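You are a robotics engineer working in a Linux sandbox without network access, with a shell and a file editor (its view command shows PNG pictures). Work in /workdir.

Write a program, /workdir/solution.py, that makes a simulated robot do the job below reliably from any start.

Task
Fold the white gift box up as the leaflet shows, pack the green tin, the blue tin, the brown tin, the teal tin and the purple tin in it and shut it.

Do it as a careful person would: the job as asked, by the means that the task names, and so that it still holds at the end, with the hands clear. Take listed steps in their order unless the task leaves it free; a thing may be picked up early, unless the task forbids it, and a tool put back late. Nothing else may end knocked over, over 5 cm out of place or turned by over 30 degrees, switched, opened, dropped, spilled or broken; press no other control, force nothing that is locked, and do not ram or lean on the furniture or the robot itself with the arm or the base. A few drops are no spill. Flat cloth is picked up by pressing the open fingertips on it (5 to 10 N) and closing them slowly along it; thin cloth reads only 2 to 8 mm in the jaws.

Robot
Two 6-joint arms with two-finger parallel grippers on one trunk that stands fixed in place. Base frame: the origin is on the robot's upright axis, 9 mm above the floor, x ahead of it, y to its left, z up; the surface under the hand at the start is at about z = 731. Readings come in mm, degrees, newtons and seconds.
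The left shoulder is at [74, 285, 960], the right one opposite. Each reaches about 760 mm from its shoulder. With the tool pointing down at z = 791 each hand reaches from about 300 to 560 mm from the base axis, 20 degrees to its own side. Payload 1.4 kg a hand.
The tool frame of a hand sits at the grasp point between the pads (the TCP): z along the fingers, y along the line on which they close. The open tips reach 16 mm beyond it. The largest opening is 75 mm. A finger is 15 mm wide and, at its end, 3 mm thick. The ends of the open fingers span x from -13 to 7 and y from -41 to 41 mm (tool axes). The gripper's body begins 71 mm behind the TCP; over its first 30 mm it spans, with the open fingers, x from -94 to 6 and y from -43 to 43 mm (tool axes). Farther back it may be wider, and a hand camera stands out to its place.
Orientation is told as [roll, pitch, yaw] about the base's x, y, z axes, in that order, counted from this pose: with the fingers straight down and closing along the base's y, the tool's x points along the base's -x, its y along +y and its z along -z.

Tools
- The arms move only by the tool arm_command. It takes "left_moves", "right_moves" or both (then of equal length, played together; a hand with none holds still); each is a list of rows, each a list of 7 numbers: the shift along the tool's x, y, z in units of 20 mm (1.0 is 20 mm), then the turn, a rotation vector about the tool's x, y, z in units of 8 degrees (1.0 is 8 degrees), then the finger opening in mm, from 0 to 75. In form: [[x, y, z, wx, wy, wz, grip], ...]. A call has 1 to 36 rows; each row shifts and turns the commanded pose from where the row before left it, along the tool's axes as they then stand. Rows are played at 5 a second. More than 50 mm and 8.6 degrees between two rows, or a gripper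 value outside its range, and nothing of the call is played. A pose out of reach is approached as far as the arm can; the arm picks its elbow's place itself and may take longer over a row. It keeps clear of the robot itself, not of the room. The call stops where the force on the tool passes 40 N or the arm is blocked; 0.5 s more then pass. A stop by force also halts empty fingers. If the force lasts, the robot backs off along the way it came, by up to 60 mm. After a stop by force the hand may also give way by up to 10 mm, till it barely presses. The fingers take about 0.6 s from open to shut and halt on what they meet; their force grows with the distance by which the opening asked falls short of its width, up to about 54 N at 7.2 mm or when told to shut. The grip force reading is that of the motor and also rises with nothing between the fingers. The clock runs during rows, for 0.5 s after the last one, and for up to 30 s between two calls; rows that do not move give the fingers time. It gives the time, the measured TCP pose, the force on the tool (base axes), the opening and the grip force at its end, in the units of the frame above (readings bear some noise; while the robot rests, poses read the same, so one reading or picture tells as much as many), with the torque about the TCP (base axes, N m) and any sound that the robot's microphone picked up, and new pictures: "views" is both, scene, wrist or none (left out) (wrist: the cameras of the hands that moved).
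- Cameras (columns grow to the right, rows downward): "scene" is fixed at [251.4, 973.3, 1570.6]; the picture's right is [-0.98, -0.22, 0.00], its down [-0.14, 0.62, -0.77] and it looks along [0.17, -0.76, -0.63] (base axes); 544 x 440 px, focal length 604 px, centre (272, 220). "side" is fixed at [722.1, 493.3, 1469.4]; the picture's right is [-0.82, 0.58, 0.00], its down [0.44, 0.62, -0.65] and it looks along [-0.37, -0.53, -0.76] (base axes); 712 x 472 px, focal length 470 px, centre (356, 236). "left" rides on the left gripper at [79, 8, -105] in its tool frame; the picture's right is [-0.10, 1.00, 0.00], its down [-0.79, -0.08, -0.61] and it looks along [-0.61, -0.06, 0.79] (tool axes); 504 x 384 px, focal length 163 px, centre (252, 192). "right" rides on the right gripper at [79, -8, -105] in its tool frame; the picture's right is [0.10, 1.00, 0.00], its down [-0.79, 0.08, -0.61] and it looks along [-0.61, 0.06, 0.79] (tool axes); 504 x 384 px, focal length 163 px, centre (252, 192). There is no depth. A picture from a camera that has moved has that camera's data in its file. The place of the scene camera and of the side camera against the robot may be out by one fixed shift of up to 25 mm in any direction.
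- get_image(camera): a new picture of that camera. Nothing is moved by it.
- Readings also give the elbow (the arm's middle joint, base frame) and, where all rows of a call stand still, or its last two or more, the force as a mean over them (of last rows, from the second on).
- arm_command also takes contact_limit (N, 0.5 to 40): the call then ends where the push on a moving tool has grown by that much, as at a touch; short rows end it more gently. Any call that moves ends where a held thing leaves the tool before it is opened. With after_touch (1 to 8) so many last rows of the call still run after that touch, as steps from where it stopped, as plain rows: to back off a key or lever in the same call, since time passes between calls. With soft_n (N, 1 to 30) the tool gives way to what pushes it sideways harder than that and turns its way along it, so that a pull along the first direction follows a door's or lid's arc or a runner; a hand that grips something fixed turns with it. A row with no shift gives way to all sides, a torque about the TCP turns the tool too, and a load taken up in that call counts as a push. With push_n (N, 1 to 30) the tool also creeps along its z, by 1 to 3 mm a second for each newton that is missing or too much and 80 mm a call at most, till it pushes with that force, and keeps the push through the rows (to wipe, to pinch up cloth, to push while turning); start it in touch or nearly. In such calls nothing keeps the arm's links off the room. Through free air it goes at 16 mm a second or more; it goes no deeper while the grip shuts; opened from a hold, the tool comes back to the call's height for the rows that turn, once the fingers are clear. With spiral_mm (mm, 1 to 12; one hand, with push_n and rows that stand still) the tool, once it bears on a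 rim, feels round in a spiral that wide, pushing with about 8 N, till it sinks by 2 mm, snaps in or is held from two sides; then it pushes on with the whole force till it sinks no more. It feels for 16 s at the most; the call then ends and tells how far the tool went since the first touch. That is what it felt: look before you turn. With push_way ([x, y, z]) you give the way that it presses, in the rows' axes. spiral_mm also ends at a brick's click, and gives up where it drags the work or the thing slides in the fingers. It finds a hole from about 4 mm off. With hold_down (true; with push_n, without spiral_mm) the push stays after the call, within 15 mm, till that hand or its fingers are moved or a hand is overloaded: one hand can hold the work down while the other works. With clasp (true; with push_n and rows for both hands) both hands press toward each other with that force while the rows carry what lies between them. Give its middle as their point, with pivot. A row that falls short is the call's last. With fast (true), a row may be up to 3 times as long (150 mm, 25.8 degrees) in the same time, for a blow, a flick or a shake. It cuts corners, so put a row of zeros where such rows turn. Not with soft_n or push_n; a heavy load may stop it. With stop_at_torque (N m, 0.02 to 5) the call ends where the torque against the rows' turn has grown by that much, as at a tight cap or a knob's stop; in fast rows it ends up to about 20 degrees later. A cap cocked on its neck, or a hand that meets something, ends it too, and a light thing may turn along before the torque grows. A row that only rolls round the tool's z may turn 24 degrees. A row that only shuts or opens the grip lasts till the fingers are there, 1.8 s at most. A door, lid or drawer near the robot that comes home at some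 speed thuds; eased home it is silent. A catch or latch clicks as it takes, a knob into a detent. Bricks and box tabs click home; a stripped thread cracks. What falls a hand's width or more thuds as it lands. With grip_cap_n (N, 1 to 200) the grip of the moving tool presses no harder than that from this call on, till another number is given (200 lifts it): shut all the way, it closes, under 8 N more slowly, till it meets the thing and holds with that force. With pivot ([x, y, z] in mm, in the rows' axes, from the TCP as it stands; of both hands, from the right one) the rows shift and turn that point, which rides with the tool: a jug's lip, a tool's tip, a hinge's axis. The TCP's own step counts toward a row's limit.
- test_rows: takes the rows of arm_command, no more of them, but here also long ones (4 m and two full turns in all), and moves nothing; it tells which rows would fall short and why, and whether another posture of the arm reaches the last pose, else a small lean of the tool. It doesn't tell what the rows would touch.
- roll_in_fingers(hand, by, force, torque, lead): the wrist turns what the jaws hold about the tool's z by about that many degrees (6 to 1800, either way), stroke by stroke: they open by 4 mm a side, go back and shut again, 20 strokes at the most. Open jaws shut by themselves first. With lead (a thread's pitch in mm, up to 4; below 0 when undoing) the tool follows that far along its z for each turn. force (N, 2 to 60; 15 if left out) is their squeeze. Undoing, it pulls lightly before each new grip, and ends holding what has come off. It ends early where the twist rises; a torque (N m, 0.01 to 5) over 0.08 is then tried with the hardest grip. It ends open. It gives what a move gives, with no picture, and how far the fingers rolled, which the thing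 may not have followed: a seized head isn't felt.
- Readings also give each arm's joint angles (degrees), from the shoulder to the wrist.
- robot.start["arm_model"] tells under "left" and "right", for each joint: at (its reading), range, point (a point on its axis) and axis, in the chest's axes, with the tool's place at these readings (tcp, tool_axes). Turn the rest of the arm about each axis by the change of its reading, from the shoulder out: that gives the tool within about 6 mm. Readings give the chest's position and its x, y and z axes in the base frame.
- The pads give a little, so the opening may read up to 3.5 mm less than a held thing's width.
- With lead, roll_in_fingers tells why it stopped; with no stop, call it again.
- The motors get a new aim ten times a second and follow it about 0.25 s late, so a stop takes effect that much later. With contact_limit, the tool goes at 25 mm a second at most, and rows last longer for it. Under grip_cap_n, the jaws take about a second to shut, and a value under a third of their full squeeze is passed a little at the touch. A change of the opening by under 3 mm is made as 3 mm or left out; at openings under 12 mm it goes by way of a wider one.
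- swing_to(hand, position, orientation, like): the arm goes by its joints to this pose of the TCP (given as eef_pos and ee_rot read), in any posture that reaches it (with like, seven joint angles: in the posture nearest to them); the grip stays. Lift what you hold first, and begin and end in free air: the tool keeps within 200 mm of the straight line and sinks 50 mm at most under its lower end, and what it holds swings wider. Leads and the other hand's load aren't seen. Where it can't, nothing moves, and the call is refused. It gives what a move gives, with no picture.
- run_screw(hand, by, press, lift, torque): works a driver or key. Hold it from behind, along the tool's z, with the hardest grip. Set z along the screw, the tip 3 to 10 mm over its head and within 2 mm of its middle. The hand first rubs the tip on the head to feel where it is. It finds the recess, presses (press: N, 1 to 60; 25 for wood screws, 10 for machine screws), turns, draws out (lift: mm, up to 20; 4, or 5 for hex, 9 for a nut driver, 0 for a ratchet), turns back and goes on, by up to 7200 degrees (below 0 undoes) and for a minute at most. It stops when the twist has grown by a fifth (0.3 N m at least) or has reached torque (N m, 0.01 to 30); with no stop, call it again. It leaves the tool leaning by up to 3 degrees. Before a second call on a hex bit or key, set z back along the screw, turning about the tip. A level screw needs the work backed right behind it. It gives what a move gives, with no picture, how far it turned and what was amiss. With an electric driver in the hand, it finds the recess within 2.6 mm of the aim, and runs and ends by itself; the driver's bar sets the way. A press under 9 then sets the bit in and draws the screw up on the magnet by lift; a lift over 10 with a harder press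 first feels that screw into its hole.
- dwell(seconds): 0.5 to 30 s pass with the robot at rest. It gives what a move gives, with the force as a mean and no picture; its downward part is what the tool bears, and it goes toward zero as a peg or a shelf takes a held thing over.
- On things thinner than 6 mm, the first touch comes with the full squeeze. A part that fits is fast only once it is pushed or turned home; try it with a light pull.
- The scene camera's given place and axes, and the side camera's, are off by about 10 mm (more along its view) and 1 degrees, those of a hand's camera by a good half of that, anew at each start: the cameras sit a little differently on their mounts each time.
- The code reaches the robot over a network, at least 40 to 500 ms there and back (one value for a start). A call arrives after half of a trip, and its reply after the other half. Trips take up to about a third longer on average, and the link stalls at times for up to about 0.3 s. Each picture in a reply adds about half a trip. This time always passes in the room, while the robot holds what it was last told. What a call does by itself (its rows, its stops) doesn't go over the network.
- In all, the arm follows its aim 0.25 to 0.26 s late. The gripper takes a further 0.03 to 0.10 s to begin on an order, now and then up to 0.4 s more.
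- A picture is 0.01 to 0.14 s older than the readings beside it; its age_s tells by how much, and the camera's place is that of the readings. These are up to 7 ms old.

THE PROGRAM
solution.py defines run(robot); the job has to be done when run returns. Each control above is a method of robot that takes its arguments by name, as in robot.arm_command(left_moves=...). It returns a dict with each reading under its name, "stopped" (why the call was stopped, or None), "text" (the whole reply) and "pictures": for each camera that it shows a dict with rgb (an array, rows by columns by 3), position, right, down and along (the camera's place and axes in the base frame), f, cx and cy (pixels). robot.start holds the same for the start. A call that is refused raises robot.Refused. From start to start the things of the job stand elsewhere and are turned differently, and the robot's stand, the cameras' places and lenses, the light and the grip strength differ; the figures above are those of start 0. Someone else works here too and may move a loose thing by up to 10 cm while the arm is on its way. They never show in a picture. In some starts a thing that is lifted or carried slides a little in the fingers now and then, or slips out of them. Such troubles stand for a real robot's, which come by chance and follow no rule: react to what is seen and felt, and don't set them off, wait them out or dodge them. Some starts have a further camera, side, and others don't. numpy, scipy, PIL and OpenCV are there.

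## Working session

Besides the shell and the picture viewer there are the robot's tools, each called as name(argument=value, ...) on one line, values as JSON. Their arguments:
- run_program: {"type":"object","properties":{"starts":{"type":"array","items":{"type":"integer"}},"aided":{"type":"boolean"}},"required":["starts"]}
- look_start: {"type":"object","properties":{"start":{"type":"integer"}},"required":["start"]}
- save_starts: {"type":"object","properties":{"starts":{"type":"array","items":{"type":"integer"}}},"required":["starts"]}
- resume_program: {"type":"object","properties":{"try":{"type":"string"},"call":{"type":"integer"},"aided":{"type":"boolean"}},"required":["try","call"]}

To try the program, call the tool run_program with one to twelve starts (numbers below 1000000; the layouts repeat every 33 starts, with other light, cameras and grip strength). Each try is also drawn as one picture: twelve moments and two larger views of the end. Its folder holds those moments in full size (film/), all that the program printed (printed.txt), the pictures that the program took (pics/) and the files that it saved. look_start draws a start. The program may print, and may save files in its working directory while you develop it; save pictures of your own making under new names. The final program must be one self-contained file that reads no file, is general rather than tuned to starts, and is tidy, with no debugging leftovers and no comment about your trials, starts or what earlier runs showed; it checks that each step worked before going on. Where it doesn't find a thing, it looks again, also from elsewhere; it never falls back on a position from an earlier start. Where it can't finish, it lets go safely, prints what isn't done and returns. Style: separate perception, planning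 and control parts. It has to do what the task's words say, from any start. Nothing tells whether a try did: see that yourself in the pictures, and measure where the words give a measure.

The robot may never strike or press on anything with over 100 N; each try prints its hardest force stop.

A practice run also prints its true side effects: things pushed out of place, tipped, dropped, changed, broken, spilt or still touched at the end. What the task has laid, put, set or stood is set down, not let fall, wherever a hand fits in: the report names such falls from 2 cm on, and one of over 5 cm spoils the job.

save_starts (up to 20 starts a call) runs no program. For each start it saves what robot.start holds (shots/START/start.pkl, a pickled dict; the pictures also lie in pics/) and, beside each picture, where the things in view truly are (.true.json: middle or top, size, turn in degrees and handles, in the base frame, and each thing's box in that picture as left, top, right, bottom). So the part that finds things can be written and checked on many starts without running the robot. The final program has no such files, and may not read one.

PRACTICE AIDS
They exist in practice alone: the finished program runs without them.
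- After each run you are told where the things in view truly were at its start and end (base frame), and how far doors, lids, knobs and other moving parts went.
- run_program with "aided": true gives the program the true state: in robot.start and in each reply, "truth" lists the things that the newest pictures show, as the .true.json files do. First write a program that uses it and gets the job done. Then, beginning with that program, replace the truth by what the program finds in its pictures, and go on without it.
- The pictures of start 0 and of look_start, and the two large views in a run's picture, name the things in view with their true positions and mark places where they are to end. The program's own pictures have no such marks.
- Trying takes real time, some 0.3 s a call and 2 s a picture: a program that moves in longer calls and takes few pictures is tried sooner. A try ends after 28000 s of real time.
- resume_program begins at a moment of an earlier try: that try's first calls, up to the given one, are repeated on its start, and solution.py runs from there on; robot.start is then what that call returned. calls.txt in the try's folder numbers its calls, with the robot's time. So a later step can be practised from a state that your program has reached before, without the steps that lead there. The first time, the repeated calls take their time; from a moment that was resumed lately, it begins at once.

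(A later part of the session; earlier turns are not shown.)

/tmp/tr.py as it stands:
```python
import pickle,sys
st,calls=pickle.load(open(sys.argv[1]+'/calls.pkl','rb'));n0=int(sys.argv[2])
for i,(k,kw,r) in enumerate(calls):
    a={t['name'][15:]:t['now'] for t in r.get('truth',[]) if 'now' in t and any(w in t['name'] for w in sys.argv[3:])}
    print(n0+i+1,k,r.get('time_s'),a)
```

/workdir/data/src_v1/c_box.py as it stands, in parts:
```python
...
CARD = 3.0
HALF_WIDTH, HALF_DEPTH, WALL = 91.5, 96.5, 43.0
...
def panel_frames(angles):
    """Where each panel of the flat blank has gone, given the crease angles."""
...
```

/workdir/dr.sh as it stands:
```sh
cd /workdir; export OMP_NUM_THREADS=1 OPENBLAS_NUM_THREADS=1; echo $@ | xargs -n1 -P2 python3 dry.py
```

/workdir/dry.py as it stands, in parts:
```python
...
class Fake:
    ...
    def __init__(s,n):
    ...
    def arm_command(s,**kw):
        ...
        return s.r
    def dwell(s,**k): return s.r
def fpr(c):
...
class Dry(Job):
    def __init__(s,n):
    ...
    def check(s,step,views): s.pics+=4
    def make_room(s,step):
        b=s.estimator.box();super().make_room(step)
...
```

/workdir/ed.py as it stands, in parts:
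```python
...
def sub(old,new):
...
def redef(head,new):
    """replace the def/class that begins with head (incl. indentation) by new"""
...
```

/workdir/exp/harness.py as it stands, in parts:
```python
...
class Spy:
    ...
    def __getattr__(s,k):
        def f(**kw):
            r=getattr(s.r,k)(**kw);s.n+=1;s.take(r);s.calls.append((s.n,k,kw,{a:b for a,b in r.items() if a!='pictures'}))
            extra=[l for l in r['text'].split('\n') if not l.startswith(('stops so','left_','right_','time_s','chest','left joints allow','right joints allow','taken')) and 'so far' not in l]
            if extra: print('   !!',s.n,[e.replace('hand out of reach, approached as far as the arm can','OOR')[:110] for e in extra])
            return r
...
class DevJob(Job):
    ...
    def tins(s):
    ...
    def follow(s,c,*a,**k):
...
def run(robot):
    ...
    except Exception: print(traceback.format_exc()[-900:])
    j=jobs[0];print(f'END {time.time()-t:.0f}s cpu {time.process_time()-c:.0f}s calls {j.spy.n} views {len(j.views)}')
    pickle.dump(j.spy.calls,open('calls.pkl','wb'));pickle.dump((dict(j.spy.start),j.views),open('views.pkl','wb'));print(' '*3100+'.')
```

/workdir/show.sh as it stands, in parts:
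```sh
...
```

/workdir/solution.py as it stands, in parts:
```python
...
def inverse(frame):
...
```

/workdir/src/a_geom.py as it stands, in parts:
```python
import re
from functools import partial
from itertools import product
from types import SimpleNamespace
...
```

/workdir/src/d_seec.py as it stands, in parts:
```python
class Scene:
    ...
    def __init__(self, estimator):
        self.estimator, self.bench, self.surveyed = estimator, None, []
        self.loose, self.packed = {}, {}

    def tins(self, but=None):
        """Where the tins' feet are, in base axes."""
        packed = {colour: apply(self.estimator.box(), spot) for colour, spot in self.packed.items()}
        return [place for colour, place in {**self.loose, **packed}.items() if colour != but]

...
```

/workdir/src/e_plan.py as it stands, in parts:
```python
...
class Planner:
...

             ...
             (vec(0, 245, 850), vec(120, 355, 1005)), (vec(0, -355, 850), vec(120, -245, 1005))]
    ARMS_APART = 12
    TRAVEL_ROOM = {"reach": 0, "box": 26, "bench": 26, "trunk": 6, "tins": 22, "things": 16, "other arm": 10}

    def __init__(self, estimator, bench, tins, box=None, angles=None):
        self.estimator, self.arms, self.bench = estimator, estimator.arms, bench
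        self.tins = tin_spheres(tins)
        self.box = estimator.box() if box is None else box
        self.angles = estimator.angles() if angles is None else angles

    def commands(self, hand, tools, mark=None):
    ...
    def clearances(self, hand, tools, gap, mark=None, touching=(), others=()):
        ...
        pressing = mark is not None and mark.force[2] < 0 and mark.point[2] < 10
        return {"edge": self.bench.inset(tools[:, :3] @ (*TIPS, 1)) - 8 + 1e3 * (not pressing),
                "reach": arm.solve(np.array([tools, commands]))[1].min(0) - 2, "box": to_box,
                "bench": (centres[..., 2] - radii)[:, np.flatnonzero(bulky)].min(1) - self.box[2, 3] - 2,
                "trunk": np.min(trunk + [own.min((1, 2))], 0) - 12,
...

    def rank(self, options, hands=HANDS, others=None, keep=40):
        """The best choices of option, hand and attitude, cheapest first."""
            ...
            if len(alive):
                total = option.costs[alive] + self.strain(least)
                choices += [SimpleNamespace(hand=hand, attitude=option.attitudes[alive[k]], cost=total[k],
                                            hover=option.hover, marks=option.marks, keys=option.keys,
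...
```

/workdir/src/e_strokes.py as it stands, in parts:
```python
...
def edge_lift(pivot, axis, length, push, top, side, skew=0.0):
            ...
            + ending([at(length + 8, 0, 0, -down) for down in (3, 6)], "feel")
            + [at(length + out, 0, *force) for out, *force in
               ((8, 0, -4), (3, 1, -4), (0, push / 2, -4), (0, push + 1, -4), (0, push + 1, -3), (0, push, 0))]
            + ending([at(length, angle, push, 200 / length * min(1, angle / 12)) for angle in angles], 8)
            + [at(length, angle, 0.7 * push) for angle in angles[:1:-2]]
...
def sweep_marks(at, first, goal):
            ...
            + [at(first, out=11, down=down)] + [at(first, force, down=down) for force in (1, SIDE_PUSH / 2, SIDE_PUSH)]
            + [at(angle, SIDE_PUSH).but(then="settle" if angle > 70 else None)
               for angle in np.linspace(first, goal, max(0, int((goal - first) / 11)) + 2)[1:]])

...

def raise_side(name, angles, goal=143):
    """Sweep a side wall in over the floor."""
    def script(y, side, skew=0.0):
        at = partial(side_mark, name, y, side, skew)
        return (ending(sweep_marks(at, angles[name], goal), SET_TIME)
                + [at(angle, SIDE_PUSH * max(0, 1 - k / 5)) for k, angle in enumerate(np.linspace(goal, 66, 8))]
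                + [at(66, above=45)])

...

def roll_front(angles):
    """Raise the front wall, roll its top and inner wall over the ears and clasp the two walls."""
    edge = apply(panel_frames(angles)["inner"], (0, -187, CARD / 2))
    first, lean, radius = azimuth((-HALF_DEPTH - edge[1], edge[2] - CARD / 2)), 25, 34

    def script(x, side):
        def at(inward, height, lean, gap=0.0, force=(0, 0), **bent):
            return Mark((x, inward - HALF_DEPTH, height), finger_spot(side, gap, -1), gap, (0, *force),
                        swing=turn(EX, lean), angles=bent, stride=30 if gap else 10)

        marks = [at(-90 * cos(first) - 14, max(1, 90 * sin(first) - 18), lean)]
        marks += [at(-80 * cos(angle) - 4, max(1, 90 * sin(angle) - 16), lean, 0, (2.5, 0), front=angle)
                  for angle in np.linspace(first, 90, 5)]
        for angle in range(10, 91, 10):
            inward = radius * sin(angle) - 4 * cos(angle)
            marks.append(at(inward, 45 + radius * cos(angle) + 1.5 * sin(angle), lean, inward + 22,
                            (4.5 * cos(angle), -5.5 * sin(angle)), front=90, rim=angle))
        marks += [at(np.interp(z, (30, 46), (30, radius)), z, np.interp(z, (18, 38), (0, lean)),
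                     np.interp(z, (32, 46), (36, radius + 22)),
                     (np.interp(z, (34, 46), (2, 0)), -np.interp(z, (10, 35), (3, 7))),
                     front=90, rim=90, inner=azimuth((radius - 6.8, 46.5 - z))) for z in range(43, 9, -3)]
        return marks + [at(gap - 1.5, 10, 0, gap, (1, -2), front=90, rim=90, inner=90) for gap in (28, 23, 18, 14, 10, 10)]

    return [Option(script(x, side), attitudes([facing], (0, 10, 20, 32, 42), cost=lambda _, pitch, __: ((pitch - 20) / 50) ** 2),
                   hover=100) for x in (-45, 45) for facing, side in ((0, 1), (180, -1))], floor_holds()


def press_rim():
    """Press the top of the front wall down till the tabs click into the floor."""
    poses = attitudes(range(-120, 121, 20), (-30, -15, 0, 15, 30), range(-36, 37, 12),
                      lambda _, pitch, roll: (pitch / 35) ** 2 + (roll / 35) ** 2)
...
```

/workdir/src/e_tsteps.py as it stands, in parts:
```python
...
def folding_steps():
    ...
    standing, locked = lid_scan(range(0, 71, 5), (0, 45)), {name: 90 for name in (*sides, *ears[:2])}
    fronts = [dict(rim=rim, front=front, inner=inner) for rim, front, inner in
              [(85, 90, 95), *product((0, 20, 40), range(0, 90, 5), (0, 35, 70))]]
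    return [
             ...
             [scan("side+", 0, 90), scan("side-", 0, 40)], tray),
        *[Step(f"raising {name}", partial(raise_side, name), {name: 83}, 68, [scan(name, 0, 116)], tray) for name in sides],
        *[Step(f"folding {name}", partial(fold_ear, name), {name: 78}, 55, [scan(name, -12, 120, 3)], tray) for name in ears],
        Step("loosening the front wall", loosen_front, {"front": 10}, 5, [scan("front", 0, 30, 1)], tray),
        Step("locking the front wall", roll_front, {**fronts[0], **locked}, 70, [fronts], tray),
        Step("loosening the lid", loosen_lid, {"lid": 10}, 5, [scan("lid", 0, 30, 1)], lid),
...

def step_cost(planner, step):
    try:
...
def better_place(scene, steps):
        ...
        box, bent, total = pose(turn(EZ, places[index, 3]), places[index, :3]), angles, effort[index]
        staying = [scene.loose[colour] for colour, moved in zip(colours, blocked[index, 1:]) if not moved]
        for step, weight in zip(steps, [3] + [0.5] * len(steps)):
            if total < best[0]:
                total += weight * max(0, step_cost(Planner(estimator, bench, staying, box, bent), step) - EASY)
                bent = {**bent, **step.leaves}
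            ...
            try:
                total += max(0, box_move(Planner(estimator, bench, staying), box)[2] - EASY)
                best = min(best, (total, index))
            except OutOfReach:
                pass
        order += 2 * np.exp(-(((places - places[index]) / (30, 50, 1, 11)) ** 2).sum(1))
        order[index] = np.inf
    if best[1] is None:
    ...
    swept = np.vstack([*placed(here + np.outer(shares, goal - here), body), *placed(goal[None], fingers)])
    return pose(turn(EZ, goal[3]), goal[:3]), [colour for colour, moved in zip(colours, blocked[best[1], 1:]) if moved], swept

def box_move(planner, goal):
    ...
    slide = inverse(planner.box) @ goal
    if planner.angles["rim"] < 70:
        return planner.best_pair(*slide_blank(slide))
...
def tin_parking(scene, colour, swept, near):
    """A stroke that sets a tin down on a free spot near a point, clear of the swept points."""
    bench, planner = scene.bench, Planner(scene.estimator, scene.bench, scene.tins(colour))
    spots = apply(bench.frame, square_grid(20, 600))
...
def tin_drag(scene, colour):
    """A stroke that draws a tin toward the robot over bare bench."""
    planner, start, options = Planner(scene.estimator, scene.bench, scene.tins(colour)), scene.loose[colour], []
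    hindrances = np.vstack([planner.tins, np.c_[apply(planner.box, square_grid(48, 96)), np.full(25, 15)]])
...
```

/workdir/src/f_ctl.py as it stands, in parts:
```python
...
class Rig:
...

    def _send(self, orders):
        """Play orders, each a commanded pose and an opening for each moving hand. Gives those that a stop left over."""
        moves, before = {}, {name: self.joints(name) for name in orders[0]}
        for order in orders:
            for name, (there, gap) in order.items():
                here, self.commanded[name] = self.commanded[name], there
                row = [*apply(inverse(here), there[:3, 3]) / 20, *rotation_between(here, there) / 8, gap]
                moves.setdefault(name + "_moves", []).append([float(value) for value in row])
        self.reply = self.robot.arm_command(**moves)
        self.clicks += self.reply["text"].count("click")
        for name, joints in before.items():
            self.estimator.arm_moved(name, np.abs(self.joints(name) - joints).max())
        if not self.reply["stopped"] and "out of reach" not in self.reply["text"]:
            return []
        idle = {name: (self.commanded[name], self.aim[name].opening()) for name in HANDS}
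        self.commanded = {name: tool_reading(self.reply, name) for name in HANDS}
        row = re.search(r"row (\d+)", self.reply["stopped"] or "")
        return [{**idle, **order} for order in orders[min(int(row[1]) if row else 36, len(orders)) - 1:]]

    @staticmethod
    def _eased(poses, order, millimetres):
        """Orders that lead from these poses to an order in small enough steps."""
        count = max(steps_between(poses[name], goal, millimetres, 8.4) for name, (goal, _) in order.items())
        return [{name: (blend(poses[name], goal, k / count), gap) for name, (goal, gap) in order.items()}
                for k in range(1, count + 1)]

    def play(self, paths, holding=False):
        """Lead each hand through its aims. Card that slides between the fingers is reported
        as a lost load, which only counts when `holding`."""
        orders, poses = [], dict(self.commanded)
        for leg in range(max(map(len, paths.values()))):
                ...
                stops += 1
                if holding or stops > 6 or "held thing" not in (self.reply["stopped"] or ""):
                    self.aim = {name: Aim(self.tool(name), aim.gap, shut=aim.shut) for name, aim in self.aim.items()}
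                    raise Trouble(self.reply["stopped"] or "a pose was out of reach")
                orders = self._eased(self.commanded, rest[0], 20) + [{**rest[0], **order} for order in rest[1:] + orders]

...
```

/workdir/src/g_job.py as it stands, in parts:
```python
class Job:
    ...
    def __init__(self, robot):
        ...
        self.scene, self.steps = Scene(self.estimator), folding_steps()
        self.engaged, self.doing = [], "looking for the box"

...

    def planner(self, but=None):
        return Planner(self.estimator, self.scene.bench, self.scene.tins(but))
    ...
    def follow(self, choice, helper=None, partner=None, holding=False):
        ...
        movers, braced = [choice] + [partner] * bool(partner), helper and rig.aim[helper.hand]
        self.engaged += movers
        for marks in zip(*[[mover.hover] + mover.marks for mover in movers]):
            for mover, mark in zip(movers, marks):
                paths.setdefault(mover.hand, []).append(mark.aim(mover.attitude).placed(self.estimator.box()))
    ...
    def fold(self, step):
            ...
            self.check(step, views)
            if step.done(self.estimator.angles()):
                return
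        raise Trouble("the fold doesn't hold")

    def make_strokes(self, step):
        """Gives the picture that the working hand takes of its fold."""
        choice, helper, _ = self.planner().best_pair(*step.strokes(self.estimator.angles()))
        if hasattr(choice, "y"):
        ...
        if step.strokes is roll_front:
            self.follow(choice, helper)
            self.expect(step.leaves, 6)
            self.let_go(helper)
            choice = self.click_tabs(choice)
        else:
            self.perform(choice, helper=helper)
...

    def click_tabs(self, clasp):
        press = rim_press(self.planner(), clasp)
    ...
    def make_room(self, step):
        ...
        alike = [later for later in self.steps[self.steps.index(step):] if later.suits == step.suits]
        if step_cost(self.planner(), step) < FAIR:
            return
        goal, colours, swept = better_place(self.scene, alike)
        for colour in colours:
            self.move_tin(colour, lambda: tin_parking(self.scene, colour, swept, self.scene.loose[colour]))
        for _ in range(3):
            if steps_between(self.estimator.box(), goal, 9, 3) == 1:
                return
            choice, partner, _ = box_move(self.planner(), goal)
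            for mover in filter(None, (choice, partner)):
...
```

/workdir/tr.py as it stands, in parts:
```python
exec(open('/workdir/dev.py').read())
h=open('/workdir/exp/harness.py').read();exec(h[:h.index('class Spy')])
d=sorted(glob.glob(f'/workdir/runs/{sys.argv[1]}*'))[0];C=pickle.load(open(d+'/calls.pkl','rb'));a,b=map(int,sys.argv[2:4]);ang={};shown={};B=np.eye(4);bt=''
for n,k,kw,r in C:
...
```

```bash
cd /workdir && for r in $(grep -l "click" runs/0[3-5]*/printed.txt | xargs -n1 dirname | tail -1); do echo $r; grep -v '^ *$' $r/printed.txt | cut -c1-220 | grep -B9 -m1 shut; python3 -c "
import pickle,re
s=open('$r/solution.py').read();print(re.findall(r'RESUME=\(.*',s))"; done
cat > mk.sh <<'E'
cd /workdir; cat src/*.py exp/harness.py > solution.py; echo "$1" >> solution.py; [ -n "$2" ] && cat exp/$2.py >> solution.py; python3 -m py_compile solution.py
E
cat > exp/x1.py <<'E'
def _x(s):
    rig,E=s.rig,s.estimator;step=s.steps[0]
    choice, helper, _ = s.planner().best_pair(*step.strokes(E.angles()));h=choice.hand
    s.approach(helper);s.follow(helper);s.approach(choice);br=rig.aim[helper.hand]
    def tip(m): return apply(inverse(E.box())@rig.tool(h),m.spot)
    for f,p,r,N,D in [(-78,0,6,8.5,4),(-90,0,6,8.5,4),(-90,0,14,8.5,4),(-90,0,0,8.5,4),(-90,25,6,8.5,4),(-90,25,14,8.5,4),(-90,0,6,5,4),(-90,0,6,8.5,1.5)]:
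        A=attitude(f,p,r);side=np.sign(-A[0,1])
        M=lambda x,z,n=0,d=0:Mark((x,60,z),finger_spot(side,70,4),70,(n,0,-d),stride=10)
        def go(*ms):
            aims=[m.aim(A).placed(E.box()) for m in ms]
            rig.play({h:aims,helper.hand:[Aim(br.tool,br.gap,br.force-a.force*(1,1,0)/2) for a in aims]});t=tip(ms[-1]);return f'({t[0]:.1f} {t[2]:.1f})'
        try:
            o=[go(*[M(-143,z) for z in (30,18,9,4,0)],M(-143,0,0,D)),go(M(-138,0,1,D),M(-135,0,N/2,D)),go(M(-135,0,N,D)),go(M(-135,0,N,0)),go(M(-135,4,N,0)),go(M(-135,10,N,-.3),M(-135,20,N,-.5))]
            print(f,p,r,N,D,*o,s.spy.tilt);go(M(-135,3,N*.7),M(-146,3),M(-146,30))
        except Exception as e: print(f,p,r,str(e)[:60]);rig.commanded={n:tool_reading(rig.reply,n) for n in HANDS}
DevJob.run=_x
E
./mk.sh "RESUME=('068_start2',0)" x1; head -16 runs/068_start2/calls.txt | cut -c1-60 | tail -4
```

```text
runs/045_start5
177 up | r aim[4 -161 64] at[3 -165 60] F[-0 -6 2] g70.6/3 [380 47 739 -2 0] front=30 inner=12 rim=13 side+=84 front ear+=75
178 held | r aim[4 -161 64] at[3 -165 61] F[-0 -6 2] g70.3/2 [380 47 739 -2 0] 
181 down | r aim[4 -201 76] at[4 -197 76] F[-0 0 -0] g70.0/0 [380 47 739 -2 0] front=10 inner=-1 rim=-2 front ear+=72
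   plan right fpr [-0 20 0] at [-45 -88 10] cost 1.90 box=9 trunk=2 things=16 other arm=2
185 wall | r aim[-46 -100 74] at[-45 -97 73] F[0 -2 -1] g0.0/43 [380 48 739 -2 0] side-=81 front ear-=88 front=83 inner=6 rim=19 side+=80
186 60 | r aim[-46 -69 63] at[-46 -60 66] F[0 -0 3] g49.5/0 [380 48 739 -2 0] front ear-=100 front=92 inner=14 rim=50
187 90 | r aim[-46 -62 46] at[-44 -57 50] F[-1 -1 8] g55.8/1 [380 48 739 -2 0] inner=42
188 down | r aim[-46 -66 10] at[-45 -61 15] F[-2 -2 8] g36.6/2 [380 48 739 -2 0] side-=86 front ear-=91 front=89 inner=83 rim=57 side+=86
   !! 189 ['stopped in row 5 (right hand): the held thing left the tool; the commanded pose is now the']
189 shut | r aim[-45 -88 12] at[-45 -88 12] F[0 0 0] g9.9/3 [380 48 739 -2 0] side-=88 inner=119 rim=59 side+=88
["RESUME=('044_start5','ears')"]
13 44.1 s get_image
14 44.2 s get_image
15 59.6 s arm_command
16 59.6 s get_image
```

resume_program(try="068_start2", call=14, aided=true)

```text
start 2: the program ran to its end; ended at 99 s after 38 calls; force stops 2, the hardest at 45 N; side effects: glass box right side is still touched; picture: runs/069_start2/film.png
truly, at the start (base frame, mm): white gift box middle [355.0, 39.0, 744.0], turned -1.0 degrees; tin middle [436.0, -219.0, 756.0], turned 89.0 degrees; white gift box inside top [355.0, 41.0, 746.0], turned -1.0 degrees; tin middle [262.0, -205.0, 756.0], turned -22.0 degrees; tin middle [545.0, -143.0, 756.0], turned -175.0 degrees; tin middle [643.0, -70.0, 756.0], turned 123.0 degrees; tin middle [559.0, -45.0, 756.0], turned 105.0 degrees; white gift box inner wall middle [353.0, -128.0, 744.0], turned to 0.0 degrees (shut 90.0, open 0.0); white gift box wall top middle [353.0, -104.0, 744.0], turned to 0.0 degrees (shut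 90.0, open 0.0); white gift box front wall middle [353.0, -79.0, 744.0], turned to -0.0 degrees (shut 90.0, open 0.0); white gift box left side middle [242.0, 41.0, 744.0], turned to 0.0 degrees (shut 90.0, open 0.0); white gift box left front ear middle [240.0, -79.0, 744.0], turned to -0.0 degrees (shut 90.0, open 0.0); white gift box left back ear middle [244.0, 159.0, 744.0], turned to 0.0 degrees (shut 90.0, open 0.0); driftwood stick middle [407.0, -373.0, 751.0], turned -88.0 degrees; driftwood stick middle [287.0, -383.0, 751.0], turned -93.0 degrees; white gift box right front ear middle [466.0, -83.0, 744.0], turned to -0.0 degrees (shut 90.0, open 0.0)
truly, at the end (base frame, mm): white gift box middle [357.0, 41.0, 744.0], turned -2.0 degrees; tin middle [436.0, -219.0, 756.0], turned 89.0 degrees; white gift box inside top [357.0, 42.0, 746.0], turned -2.0 degrees; tin middle [262.0, -205.0, 756.0], turned -22.0 degrees; tin middle [545.0, -143.0, 756.0], turned -175.0 degrees; tin middle [643.0, -70.0, 756.0], turned 123.0 degrees; tin middle [559.0, -45.0, 756.0], turned 105.0 degrees; white gift box right side middle [470.0, 38.0, 744.0], turned to -0.1 degrees (shut 90.0, open 0.0); white gift box left side middle [244.0, 44.0, 744.0], turned to 0.3 degrees (shut 90.0, open 0.0); white gift box left back ear middle [248.0, 162.0, 744.0], turned to 0.0 degrees (shut 90.0, open 0.0); white gift box right front ear middle [467.0, -83.0, 744.0], turned to 0.4 degrees (shut 90.0, open 0.0); white gift box back wall middle [361.0, 159.0, 744.0], turned to -0.0 degrees (shut 90.0, open 0.0); white gift box right back ear middle [473.0, 155.0, 744.0], turned to 0.4 degrees (shut 90.0, open 0.0); white gift box front wall middle [354.0, -77.0, 744.0], turned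 to 0.7 degrees (shut 90.0, open 0.0); white gift box wall top middle [353.0, -102.0, 745.0], turned to -0.0 degrees (shut 90.0, open 0.0); white gift box left lid wing middle [260.0, 278.0, 744.0], turned to 0.0 degrees (shut 90.0, open 0.0)
truly, parts that move: white gift box inner wall turns from 90 (shut) to 0 (open) degrees: 0 at the start, 0 to 0 on the way, -0 at the end; white gift box wall top turns from 90 (shut) to 0 (open) degrees: 0 at the start, 0 to 0 on the way, -0 at the end; white gift box front wall turns from 90 (shut) to 0 (open) degrees: -0 at the start, -0 to 0.8 on the way, 0.7 at the end; white gift box left side turns from 90 (shut) to 0 (open) degrees: 0 at the start, 0 to 1.4 on the way, 0.3 at the end; white gift box left front ear turns from 90 (shut) to 0 (open) degrees: -0 at the start, -0 to -0 on the way, -0 at the end; white gift box left back ear turns from 90 (shut) to 0 (open) degrees: 0 at the start, 0 to 0 on the way, 0 at the end; white gift box right front ear turns from 90 (shut) to 0 (open) degrees: -0 at the start, -0 to 0.4 on the way, 0.4 at the end; white gift box lid turns from 90 (shut) to 0 (open) degrees: 0 at the start, 0 to 0 on the way, 0 at the end
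                                                                                                                                                                                                                                                                                                                                                                                                                                                                                                                                                                                                                                                                                                                                                                                                                                                                                                                                                                                                                                                                                                                                                                                                                                                                                                                                                                                                                                                                                                                                                                                                                                                                                                                                                                                                                                                                                                                                                                                                                                                                                                                                                                                                                                                                                                                                                                                                                                                                                                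                                                                                                  .
```

```bash
cd /workdir && ./show.sh 1
```

```text
== 069_start2
 r[110 0](90,48,0) #16 1.5
-78 0 6 8.5 4 (-144.9 1.9) (-137.1 1.9) (-137.7 1.7) (-137.7 1.7) (-137.8 3.1) (-136.1 19.6) 4
-90 0 6 8.5 4 (-144.9 1.8) (-140.2 1.5) (-134.1 1.5) (-134.1 1.5) (-134.2 2.6) (-132.9 19.4) 5 |!! 35 ["left OOR: row 3 (row 3: the arm would meet the robot's body; short by 7.0 mm and 1.0 degrees)"]
-90 0 14 a pose was out of reach |!! 36 ['stopped in row 6 (right hand): the force on the tool passed its limit at 42 N (the readings are from after the']
-90 0 0 stopped in row 6 (right hand): the force on the tool passed 
-90 25 6 8.5 4 (-144.1 2.7) (-139.2 2.1) (-132.6 2.2) (-132.7 2.2) (-132.5 3.0) (-131.7 19.7) 4 |!! 44 ["left OOR: row 3 (row 3: the arm would meet the robot's body; short by 8.0 mm and 1.0 degrees)"]
-90 25 14 a pose was out of reach |!! 45 ['stopped in row 5 (right hand): the force on the tool passed its limit at 45 N (the readings are from after the']
-90 0 6 stopped in row 5 (right hand): the force on the tool passed 
-90 0 6 8.5 1.5 (-142.8 1.7) (-132.0 1.7) (-132.4 1.6) (-132.1 2.1) (-132.1 3.8) (-131.2 21.2) 5
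END 62s cpu 2s calls 52 views 2
```

```bash
cd /workdir && cat > t_blk.py <<'E'
exec(open('/workdir/dev.py').read())
for run in sys.argv[1:]:
    d=sorted(glob.glob(f'/workdir/runs/{run}*'))[0];C=pickle.load(open(d+'/calls.pkl','rb'));st=pickle.load(open(d+'/views.pkl','rb'))[0];A={h:ArmModel(h,st) for h in HANDS};cmd={h:tool_reading(st,h) for h in HANDS};ok=[]
    for n,k,kw,r in C:
        if k!='arm_command': continue
        m=re.search(r'row (\d+)',r['stopped'] or '')
        for h in HANDS:
            for i,row in enumerate(kw.get(h+'_moves',[])[:int(m[1]) if m else 99]):
                cmd[h]=cmd[h]@twist(np.r_[np.multiply(row[:3],20),np.multiply(row[3:6],8)])
                T=tool_reading(r,h);e=np.r_[np.linalg.norm(cmd[h][:3,3]-T[:3,3]),np.linalg.norm(rotation_between(T,cmd[h])),np.abs(A[h].solve(cmd[h])[0]-A[h].solve(T)[0])]
                if m and 'blocked' in r['stopped'] and i>=int(m[1])-2 and n<390: print('BLK',n,i+1,len(kw[h+'_moves']),e)
            if h+'_moves' in kw and not m: ok.append(e)
        if m: cmd={h:tool_reading(r,h) for h in HANDS}
    print(run,np.max(ok,0))
E
python3 t_blk.py 068_start5 068_start2 065; python3 - <<'E'
import pickle
C=pickle.load(open('/workdir/runs/069_start2/calls.pkl','rb'))
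for n,k,kw,r in C:
    if n in(35,): print([l for l in r['text'].split('\n') if 'reach' in l],r['stopped'])
E
python3 tr.py 069 34 37
```

```text
BLK 377 6 7 [257.1  46.7   0.3  11.6   5.8  28.7   1.3   3.9]
BLK 377 7 7 [257.1  46.7   0.3  11.6   5.8  28.7   1.3   3.9]
BLK 389 6 7 [251.4  44.9   0.1  12.1   5.9  26.3   1.6   3.1]
BLK 389 7 7 [251.4  44.9   0.1  12.1   5.9  26.3   1.6   3.1]
068_start5 [210.6  34.4   5.2  11.3   7.4  17.7  15.6   5.2]
068_start2 [147.1  26.2   0.9   8.1   4.9  10.9  13.    0.9]
065 [166.7  28.    0.9   8.6   5.5  13.7  12.8   1.6]
["left hand out of reach, approached as far as the arm can: row 3 (row 3: the arm would meet the robot's body; short by 7.0 mm and 1.0 degrees)"] None
34 arm 7 l[-115 52 31]F[-1 0 -1]g70 r[100 7 1]F[0 0 21]g20 [356 40 744 -1 0] side+=-0
35 arm 8 l[-112 53 35]F[2 -0 -0]g70 r[102 7 1]F[-1 -1 21]g20 [356 40 744 -1 0]
36 arm 10 l[-109 50 27]F[1 -2 -0]g70 r[110 -11 8]F[-3 -1 5]g20 [356 40 744 -1 0]
37 arm 10 l[-111 54 5]F[-1 2 9]g70 r[113 -1 0]F[0 0 24]g20 [356 40 744 -1 0]
```

```bash
cd /workdir && cat > ts.py <<'E'
import pickle,sys,glob
h=open('/workdir/exp/harness.py').read();exec(h[h.index('TN='):h.index('def f0')])
C=pickle.load(open(sorted(glob.glob(f'/workdir/runs/{sys.argv[1]}*'))[0]+'/calls.pkl','rb'));a,b=map(int,sys.argv[2:4])
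for name in sys.argv[4:]:
    last=-9;o=[]
    for n,k,kw,r in C:
        for t in r.get('truth',[]):
            if a<=n<=b and TN.get(t['name'][15:])==name and abs(t['now']-last)>.9: last=t['now'];o.append(f"{n}:{last:.0f}")
    print(name,*o)
E
python3 ts.py 068_start1 100 350 side+ side- 'front ear+'; grep -h -i -m2 "would fall\|all rows\|every row" runs/0[0-3]*/printed.txt | cut -c1-250 | head -4; grep -l test_rows exp/*.py
```

```text
side+ 100:111 101:114 102:115 104:120 105:124 108:128 109:130 110:133 112:135 114:80 175:78 245:77
side- 100:11 130:59 131:73 132:85 134:92 135:93 136:92 137:86 138:87 144:88 145:92 146:94 147:99 148:100 149:102 150:113 151:115 152:116 154:122 155:127 158:134 160:80 228:76 262:77
front ear+ 100:0 112:-1 175:135 177:80
{'stopped': None, 'text': 'left hand would fall short: row 1, 2, 3 (row 1: joint 4 at its end (1 is at the shoulder); short by 13.0 mm and 0.0 degrees; no clear posture reaches the last pose from here)', 'left hand would fall short': 'row 1, 2, 3 (ro
left hand would fall short: row 24, 25, 26, 27, 28, 29, 30, 31, 32, 33, 34, 35 (row 24: the arm would meet the robot's body; short by 8.0 mm and 0.0 degrees; no clear posture reaches the last pose from here)
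right hand would fall short: row 9, 10, 11, 12, 13, 14, 15, 16, 17, 18, 19, 20, 21, 22, 23, 24, 25, 26, 27, 28, 29, 30, 31, 32, 33, 34, 35 (row 9: the arm would meet the robot's body; short by 7.0 mm and 0.0 degrees; no clear posture reaches the last
exp/e18.py
exp/e6.py
```

```bash
cd /workdir && python3 - <<'E'
from ed import *
sub('''            + [at(length + out, 0, *force) for out, *force in
               ((8, 0, -4), (3, 1, -4), (0, push / 2, -4), (0, push + 1, -4), (0, push + 1, -3), (0, push, 0))]
''','''            + ending([at(length + 8, 0, 0, -3), at(length + 3, 0, 1, -3), at(length, 0, push / 2, -3)], 0.5)
            + [at(length, 0, push, -down).but(then=0.5) for down in (3, 0)]
''')
sub('''            + [at(angle, SIDE_PUSH).but(then="settle" if angle > 70 else None)
''','''            + [at(angle, SIDE_PUSH + 1.5 * (angle > 85)).but(then="settle" if angle > 70 else None)
''')
sub('''def raise_side(name, angles, goal=143):
    """Sweep a side wall in over the floor."""
''','''def raise_side(name, angles):
    """Sweep a side wall in over the floor; farther if it has been swept before."""
    goal = 165 if angles[name] > 72 else 158

''')
sub('np.linspace(goal, 66, 8))]\n                + [at(66, above=45)])','np.linspace(goal, 72, 8))]\n                + [at(72, above=45)])')
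sub('{name: 83}, 68,','{name: 89}, 84,')
redef('def roll_front(','''
def roll_front(angles):
    """Raise the front wall, roll its top and inner wall over the ears and clasp the two walls."""
    lean, radius, rolled = 25, 34, angles["rim"] + 0.8 * angles["inner"]

    def script(x, side):
        def at(inward, height, lean, gap=0.0, force=(0, 0), then=None, **bent):
            return Mark((x, inward - HALF_DEPTH, height), finger_spot(side, gap, -1), gap, (0, *force),
                        swing=turn(EX, lean), angles=bent, stride=30 if gap else 10, then=then)

        def behind_hem(front, out, force):
            edge, inside = apply(panel_frames({**angles, "front": front})["inner"], [(0, -187, 0), (0, -176, 0)])
            return at(inside[1] + HALF_DEPTH - out, max(1, inside[2] if rolled > 40 else edge[2] - 16), lean, 0,
                      (force, 0), front=front)

        marks = [behind_hem(angles["front"], 24, 0).but(then="settle")]
        marks += [behind_hem(angle, 3, 2.5) for angle in np.linspace(angles["front"], 90, 5)]
        for angle in range(10 * int(np.clip(rolled, 10, 90) / 10), 91, 10):
            inward = radius * sin(angle) - 4 * cos(angle)
            marks.append(at(inward, 45 + radius * cos(angle) + 1.5 * sin(angle), lean, inward + 22,
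                            (4.5 * cos(angle), -5.5 * sin(angle)), "settle" if angle % 30 == 0 else None, front=90, rim=angle))
        marks += [at(np.interp(z, (30, 46), (30, radius)), z, np.interp(z, (18, 38), (0, lean)),
                     np.interp(z, (32, 46), (36, radius + 22)),
                     (np.interp(z, (34, 46), (2, 0)), -np.interp(z, (10, 35), (3, 7))), "settle" if z % 9 == 1 else None,
                     front=90, rim=90, inner=azimuth((radius - 6.8, 46.5 - z))) for z in range(43, 9, -3)]
        return marks + [at(gap - 1.5, 10, 0, gap, (1, -2), front=90, rim=90, inner=90) for gap in (28, 23, 18, 14, 10, 10)]

    return [Option(script(x, side), attitudes([facing], (0, 10, 20, 32, 42), cost=lambda _, pitch, __: ((pitch - 20) / 50) ** 2),
                   hover=100) for x in (-45, 45) for facing, side in ((0, 1), (180, -1))], floor_holds()
''')
redef('def step_cost(','''
def plan_step(planner, step):
    """The strokes of the working and the helping hand, and their cost. The front wall's has to leave
    room for the helping hand to press its top afterwards."""
    options, *helping = step.strokes(planner.angles)
    if step.strokes is not roll_front:
        return planner.best_pair(options, *helping)
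    plans = []
    for half in (options[:2], options[2:]):
        with suppress(OutOfReach):
            clasp, helper, cost = planner.best_pair(half, *helping)
            plans.append((clasp, helper, max(cost, rim_press(planner, clasp).cost)))
    if not plans:
        raise OutOfReach("the two hands can't get at the front wall")
    return min(plans, key=lambda plan: plan[2])


def step_cost(planner, step):
    with suppress(OutOfReach):
        return plan_step(planner, step)[2]
    return 14.0
''')
sub('from functools import partial\n','from contextlib import suppress\nfrom functools import partial\n')
sub('''            try:
                total += max(0, box_move(Planner(estimator, bench, staying), box)[2] - EASY)
                best = min(best, (total, index))
            except OutOfReach:
                pass
''','''            with suppress(OutOfReach):
                total += max(0, box_move(Planner(scene, moved), box)[2] - EASY)
                best = min(best, (total, index))
''')
sub('''        staying = [scene.loose[colour] for colour, moved in zip(colours, blocked[index, 1:]) if not moved]
''','''        moved = list(compress(colours, blocked[index, 1:]))
''')
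sub('Planner(estimator, bench, staying, box, bent)','Planner(scene, moved, box, bent)')
sub('[colour for colour, moved in zip(colours, blocked[best[1], 1:]) if moved]','list(compress(colours, blocked[best[1], 1:]))')
sub('from itertools import product','from itertools import compress, product')
sub('scene.bench, Planner(scene.estimator, scene.bench, scene.tins(colour))','scene.bench, Planner(scene, [colour])')
sub('options = Planner(scene.estimator, scene.bench, scene.tins(colour)),','options = Planner(scene, [colour]),')
sub('Planner(scene.estimator, scene.bench, scene.tins(colour))','Planner(scene, [colour])')
sub('''    def __init__(self, estimator, bench, tins, box=None, angles=None):
        self.estimator, self.arms, self.bench = estimator, estimator.arms, bench
        self.tins = tin_spheres(tins)
        self.box = estimator.box() if box is None else box
        self.angles = estimator.angles() if angles is None else angles
''','''    def __init__(self, scene, without=(), box=None, angles=None):
        self.estimator, self.arms, self.bench, self.setbacks = scene.estimator, scene.estimator.arms, scene.bench, scene.setbacks
        self.tins = tin_spheres(scene.tins(without))
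        self.box = self.estimator.box() if box is None else box
        self.angles = self.estimator.angles() if angles is None else angles
''')
sub('''    def tins(self, but=None):''','''    def tins(self, without=()):''')
sub('if colour != but]','if colour not in without]')
sub('self.loose, self.packed = {}, {}','self.loose, self.packed, self.setbacks = {}, {}, []')
redef('    def planner(','''
    def planner(self):
        return Planner(self.scene)
''')
sub('''                total = option.costs[alive] + self.strain(least)
''','''                total = option.costs[alive] + self.strain(least) + self.misgivings(hand, tools[0, alive])
''')
sub('''    def rank(self''','''    def misgivings(self, hand, tools):
        """A cost for strokes that begin much like one that has gone wrong."""
        return sum(1.5 * np.exp(-(((tools - tool)[:, :3] / (0.5, 0.5, 0.5, 60)) ** 2).sum((1, 2)))
                   for name, tool in self.setbacks if name == hand)

    def rank(self''')
sub('''        return {"edge": self''','''        joints, margins = arm.solve(np.array([tools, commands]))
        return {"edge": self''')
sub('''                "reach": arm.solve(np.array([tools, commands]))[1].min(0) - 2, "box": to_box,
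''','''                "reach": np.minimum(margins.min(0) - 2, 4 * (self.MOST_GIVE - np.abs(joints[1] - readings).max(-1))),
                "box": to_box,
''')
sub('''        joints, margins = arm.solve(np.array([tools, commands]))
''','''        (joints, margins), readings = arm.solve(np.array([tools, commands])), self.estimator.readings_for(hand, tools)
''')
sub('ARMS_APART = 12','ARMS_APART, MOST_GIVE = 12, 21')
sub('choice, helper, _ = self.planner().best_pair(*step.strokes(self.estimator.angles()))','choice, helper, _ = plan_step(self.planner(), step)')
sub('''        self.engaged += movers
''','''        self.engaged += movers
        self.tried = [(mover.hand, mover.tools[0]) for mover in movers]
''')
sub('self.engaged, self.doing = [], "looking for the box"','self.engaged, self.tried, self.doing = [], [], "looking for the box"')
sub('''            if step.done(self.estimator.angles()):
                return
''','''            if step.done(self.estimator.angles()):
                return self.scene.setbacks.clear()
            self.scene.setbacks += self.tried
''')
sub('''        if step_cost(self.planner(), step) < FAIR:
            return
''','''        if all(step_cost(self.planner(), due) < FAIR for due in alike[:1 + (step.strokes in (loosen_front, loosen_lid))]):
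            return
''')
sub('zip(steps, [3] + [0.5] * len(steps))','zip(steps, [3, 3 if len(steps) == 2 else 0.5] + [0.5] * len(steps))')
sub('''        for _ in range(3):
            if steps_between(self.estimator.box(), goal, 9, 3) == 1:
                return
''','''        for moves in range(4):
            near = steps_between(self.estimator.box(), goal, 9, 3)
            if near == 1 or moves and near < 4 and self.has_room(alike):
                return
''')
sub('''        if all(step_cost(self.planner(), due) < FAIR for due in alike[:1 + (step.strokes in (loosen_front, loosen_lid))]):
''','''        if self.has_room(alike):
''')
sub('''    def make_room(''','''    def has_room(self, steps):
        """Whether the first of these steps can be made here, and with a loosening the fold that it is for."""
        return all(step_cost(self.planner(), step) < FAIR for step in steps[:1 + (steps[0].strokes in (loosen_front, loosen_lid))])

    def make_room(''')
sub('fronts = [dict(rim=rim, front=front, inner=inner) for rim, front, inner in\n              [(85, 90, 95), *product((0, 20, 40), range(0, 90, 5), (0, 35, 70))]]',
    'fronts = [dict(front=front, rim=rim, inner=inner) for front, rim, inner in\n              [(90, 82, 98), *product(range(0, 76, 5), (0, 25, 50), (0, 35, 70))]]')
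sub('{**fronts[0], **locked}, 70,','{**fronts[0], **locked}, 82,')
sub('if planner.angles["rim"] < 70:','if planner.angles["front"] < 82:')
redef('    def click_tabs(','''
    def click_tabs(self, clasp, clicks):
        """Press the clasped front wall down till both tabs have been heard."""
        if np.linalg.norm(self.rig.miss(clasp.hand)) > 15:
            raise Trouble("the inner wall hasn't come down")
        for _ in range(2):
            press = rim_press(self.planner(), clasp)
            self.approach(press, ["front"])
            self.perform(press, helper=clasp)
            if self.rig.clicks >= clicks + 2:
                break
            self.scene.setbacks += self.tried
        return press
''')
sub('''            self.follow(choice, helper)
            self.expect(step.leaves, 6)
            self.let_go(helper)
            choice = self.click_tabs(choice)
''','''            clicks = self.rig.clicks
            self.follow(choice, helper)
            if np.linalg.norm(self.rig.miss(choice.hand)) > 15:
                raise Trouble("the inner wall hasn't come down")
            self.expect(step.leaves, 6)
            self.let_go(helper)
            choice = self.click_tabs(choice, clicks)
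''')
sub('''        if np.linalg.norm(self.rig.miss(clasp.hand)) > 15:
            raise Trouble("the inner wall hasn't come down")
''','')
redef('    def _send(','''
    def _send(self, orders):
        """Play orders, each a commanded pose and an opening for each moving hand. Gives those that a stop left over."""
        moves, poses, before = {}, dict(self.commanded), {name: self.joints(name) for name in orders[0]}
        for order in orders:
            for name, (there, gap) in order.items():
                here, poses[name] = poses[name], there
                row = [*apply(inverse(here), there[:3, 3]) / 20, *rotation_between(here, there) / 8, gap]
                moves.setdefault(name + "_moves", []).append([float(value) for value in row])
        verdict = self.robot.test_rows(**moves)["text"]
        if "would fall short" in verdict:
            raise self._broken_off(verdict)
        self.reply, self.commanded = self.robot.arm_command(**moves), poses
        self.clicks += self.reply["text"].count("click")
        for name, joints in before.items():
            self.estimator.arm_moved(name, np.abs(self.joints(name) - joints).max())
        if not self.reply["stopped"]:
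            return []
        idle = {name: (self.commanded[name], self.aim[name].opening()) for name in HANDS}
        self.commanded = {name: tool_reading(self.reply, name) for name in HANDS}
        row = re.search(r"row (\\d+)", self.reply["stopped"])
        return [{**idle, **order} for order in orders[min(int(row[1]) if row else 36, len(orders)) - 1:]]

    def _broken_off(self, reason):
        """Take the hands' present state as their aims."""
        self.aim = {name: Aim(self.tool(name), aim.gap if aim.shut else self.gap(name), self.force(name), shut=aim.shut)
                    for name, aim in self.aim.items()}
        self.trim = {name: np.zeros(6) for name in HANDS}
        return Trouble(reason)
''')
sub('''                if holding or stops > 6 or "held thing" not in (self.reply["stopped"] or ""):
                    self.aim = {name: Aim(self.tool(name), aim.gap, shut=aim.shut) for name, aim in self.aim.items()}
                    raise Trouble(self.reply["stopped"] or "a pose was out of reach")
''','''                if holding or stops > 6 or "held thing" not in self.reply["stopped"]:
                    raise self._broken_off(self.reply["stopped"])
''')
sub('''aim.gap if aim.shut else self.gap(name), self.force(name), shut=aim.shut)
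                    for name, aim in self.aim.items()}''','''self.gap(name), self.force(name), shut=self.gap(name) < CARD)
                    for name in HANDS}''')
s=open('dry.py').read()
s=s.replace("    def dwell(","    def test_rows(s,**k): return dict(text='time_s')\n    def dwell(")
open('dry.py','w').write(s)
s=open('exp/harness.py').read()
s=s.replace("        def f(**kw):\n","        def f(**kw):\n            if k=='test_rows':\n                r=s.r.test_rows(**kw);s.n+=1;s.tr=r['text'];return r\n")
s=s.replace("views {len(j.views)}')","views {len(j.views)}',vars(j.spy).get('tr','')[:50])")
open('exp/harness.py','w').write(s)
E
grep -c test_rows runs/0[0-4]*/calls.txt | grep -v ':0' | head -2; ./dr.sh 5 2
```

```text
runs/003_start0/calls.txt:1
runs/013_start5/calls.txt:370
5 OK 59s [loo front>[398  47   6]] [fol wing+>[398  22  38]] drag[ 559 -163] [shu lid>[398  22  -2]]
2 OK 85s [rai side->[375  14  15]] [loo lid>[395  89   7]] [fol wing+>[395  39  39]] [shu lid>[395  39  -1]]
```

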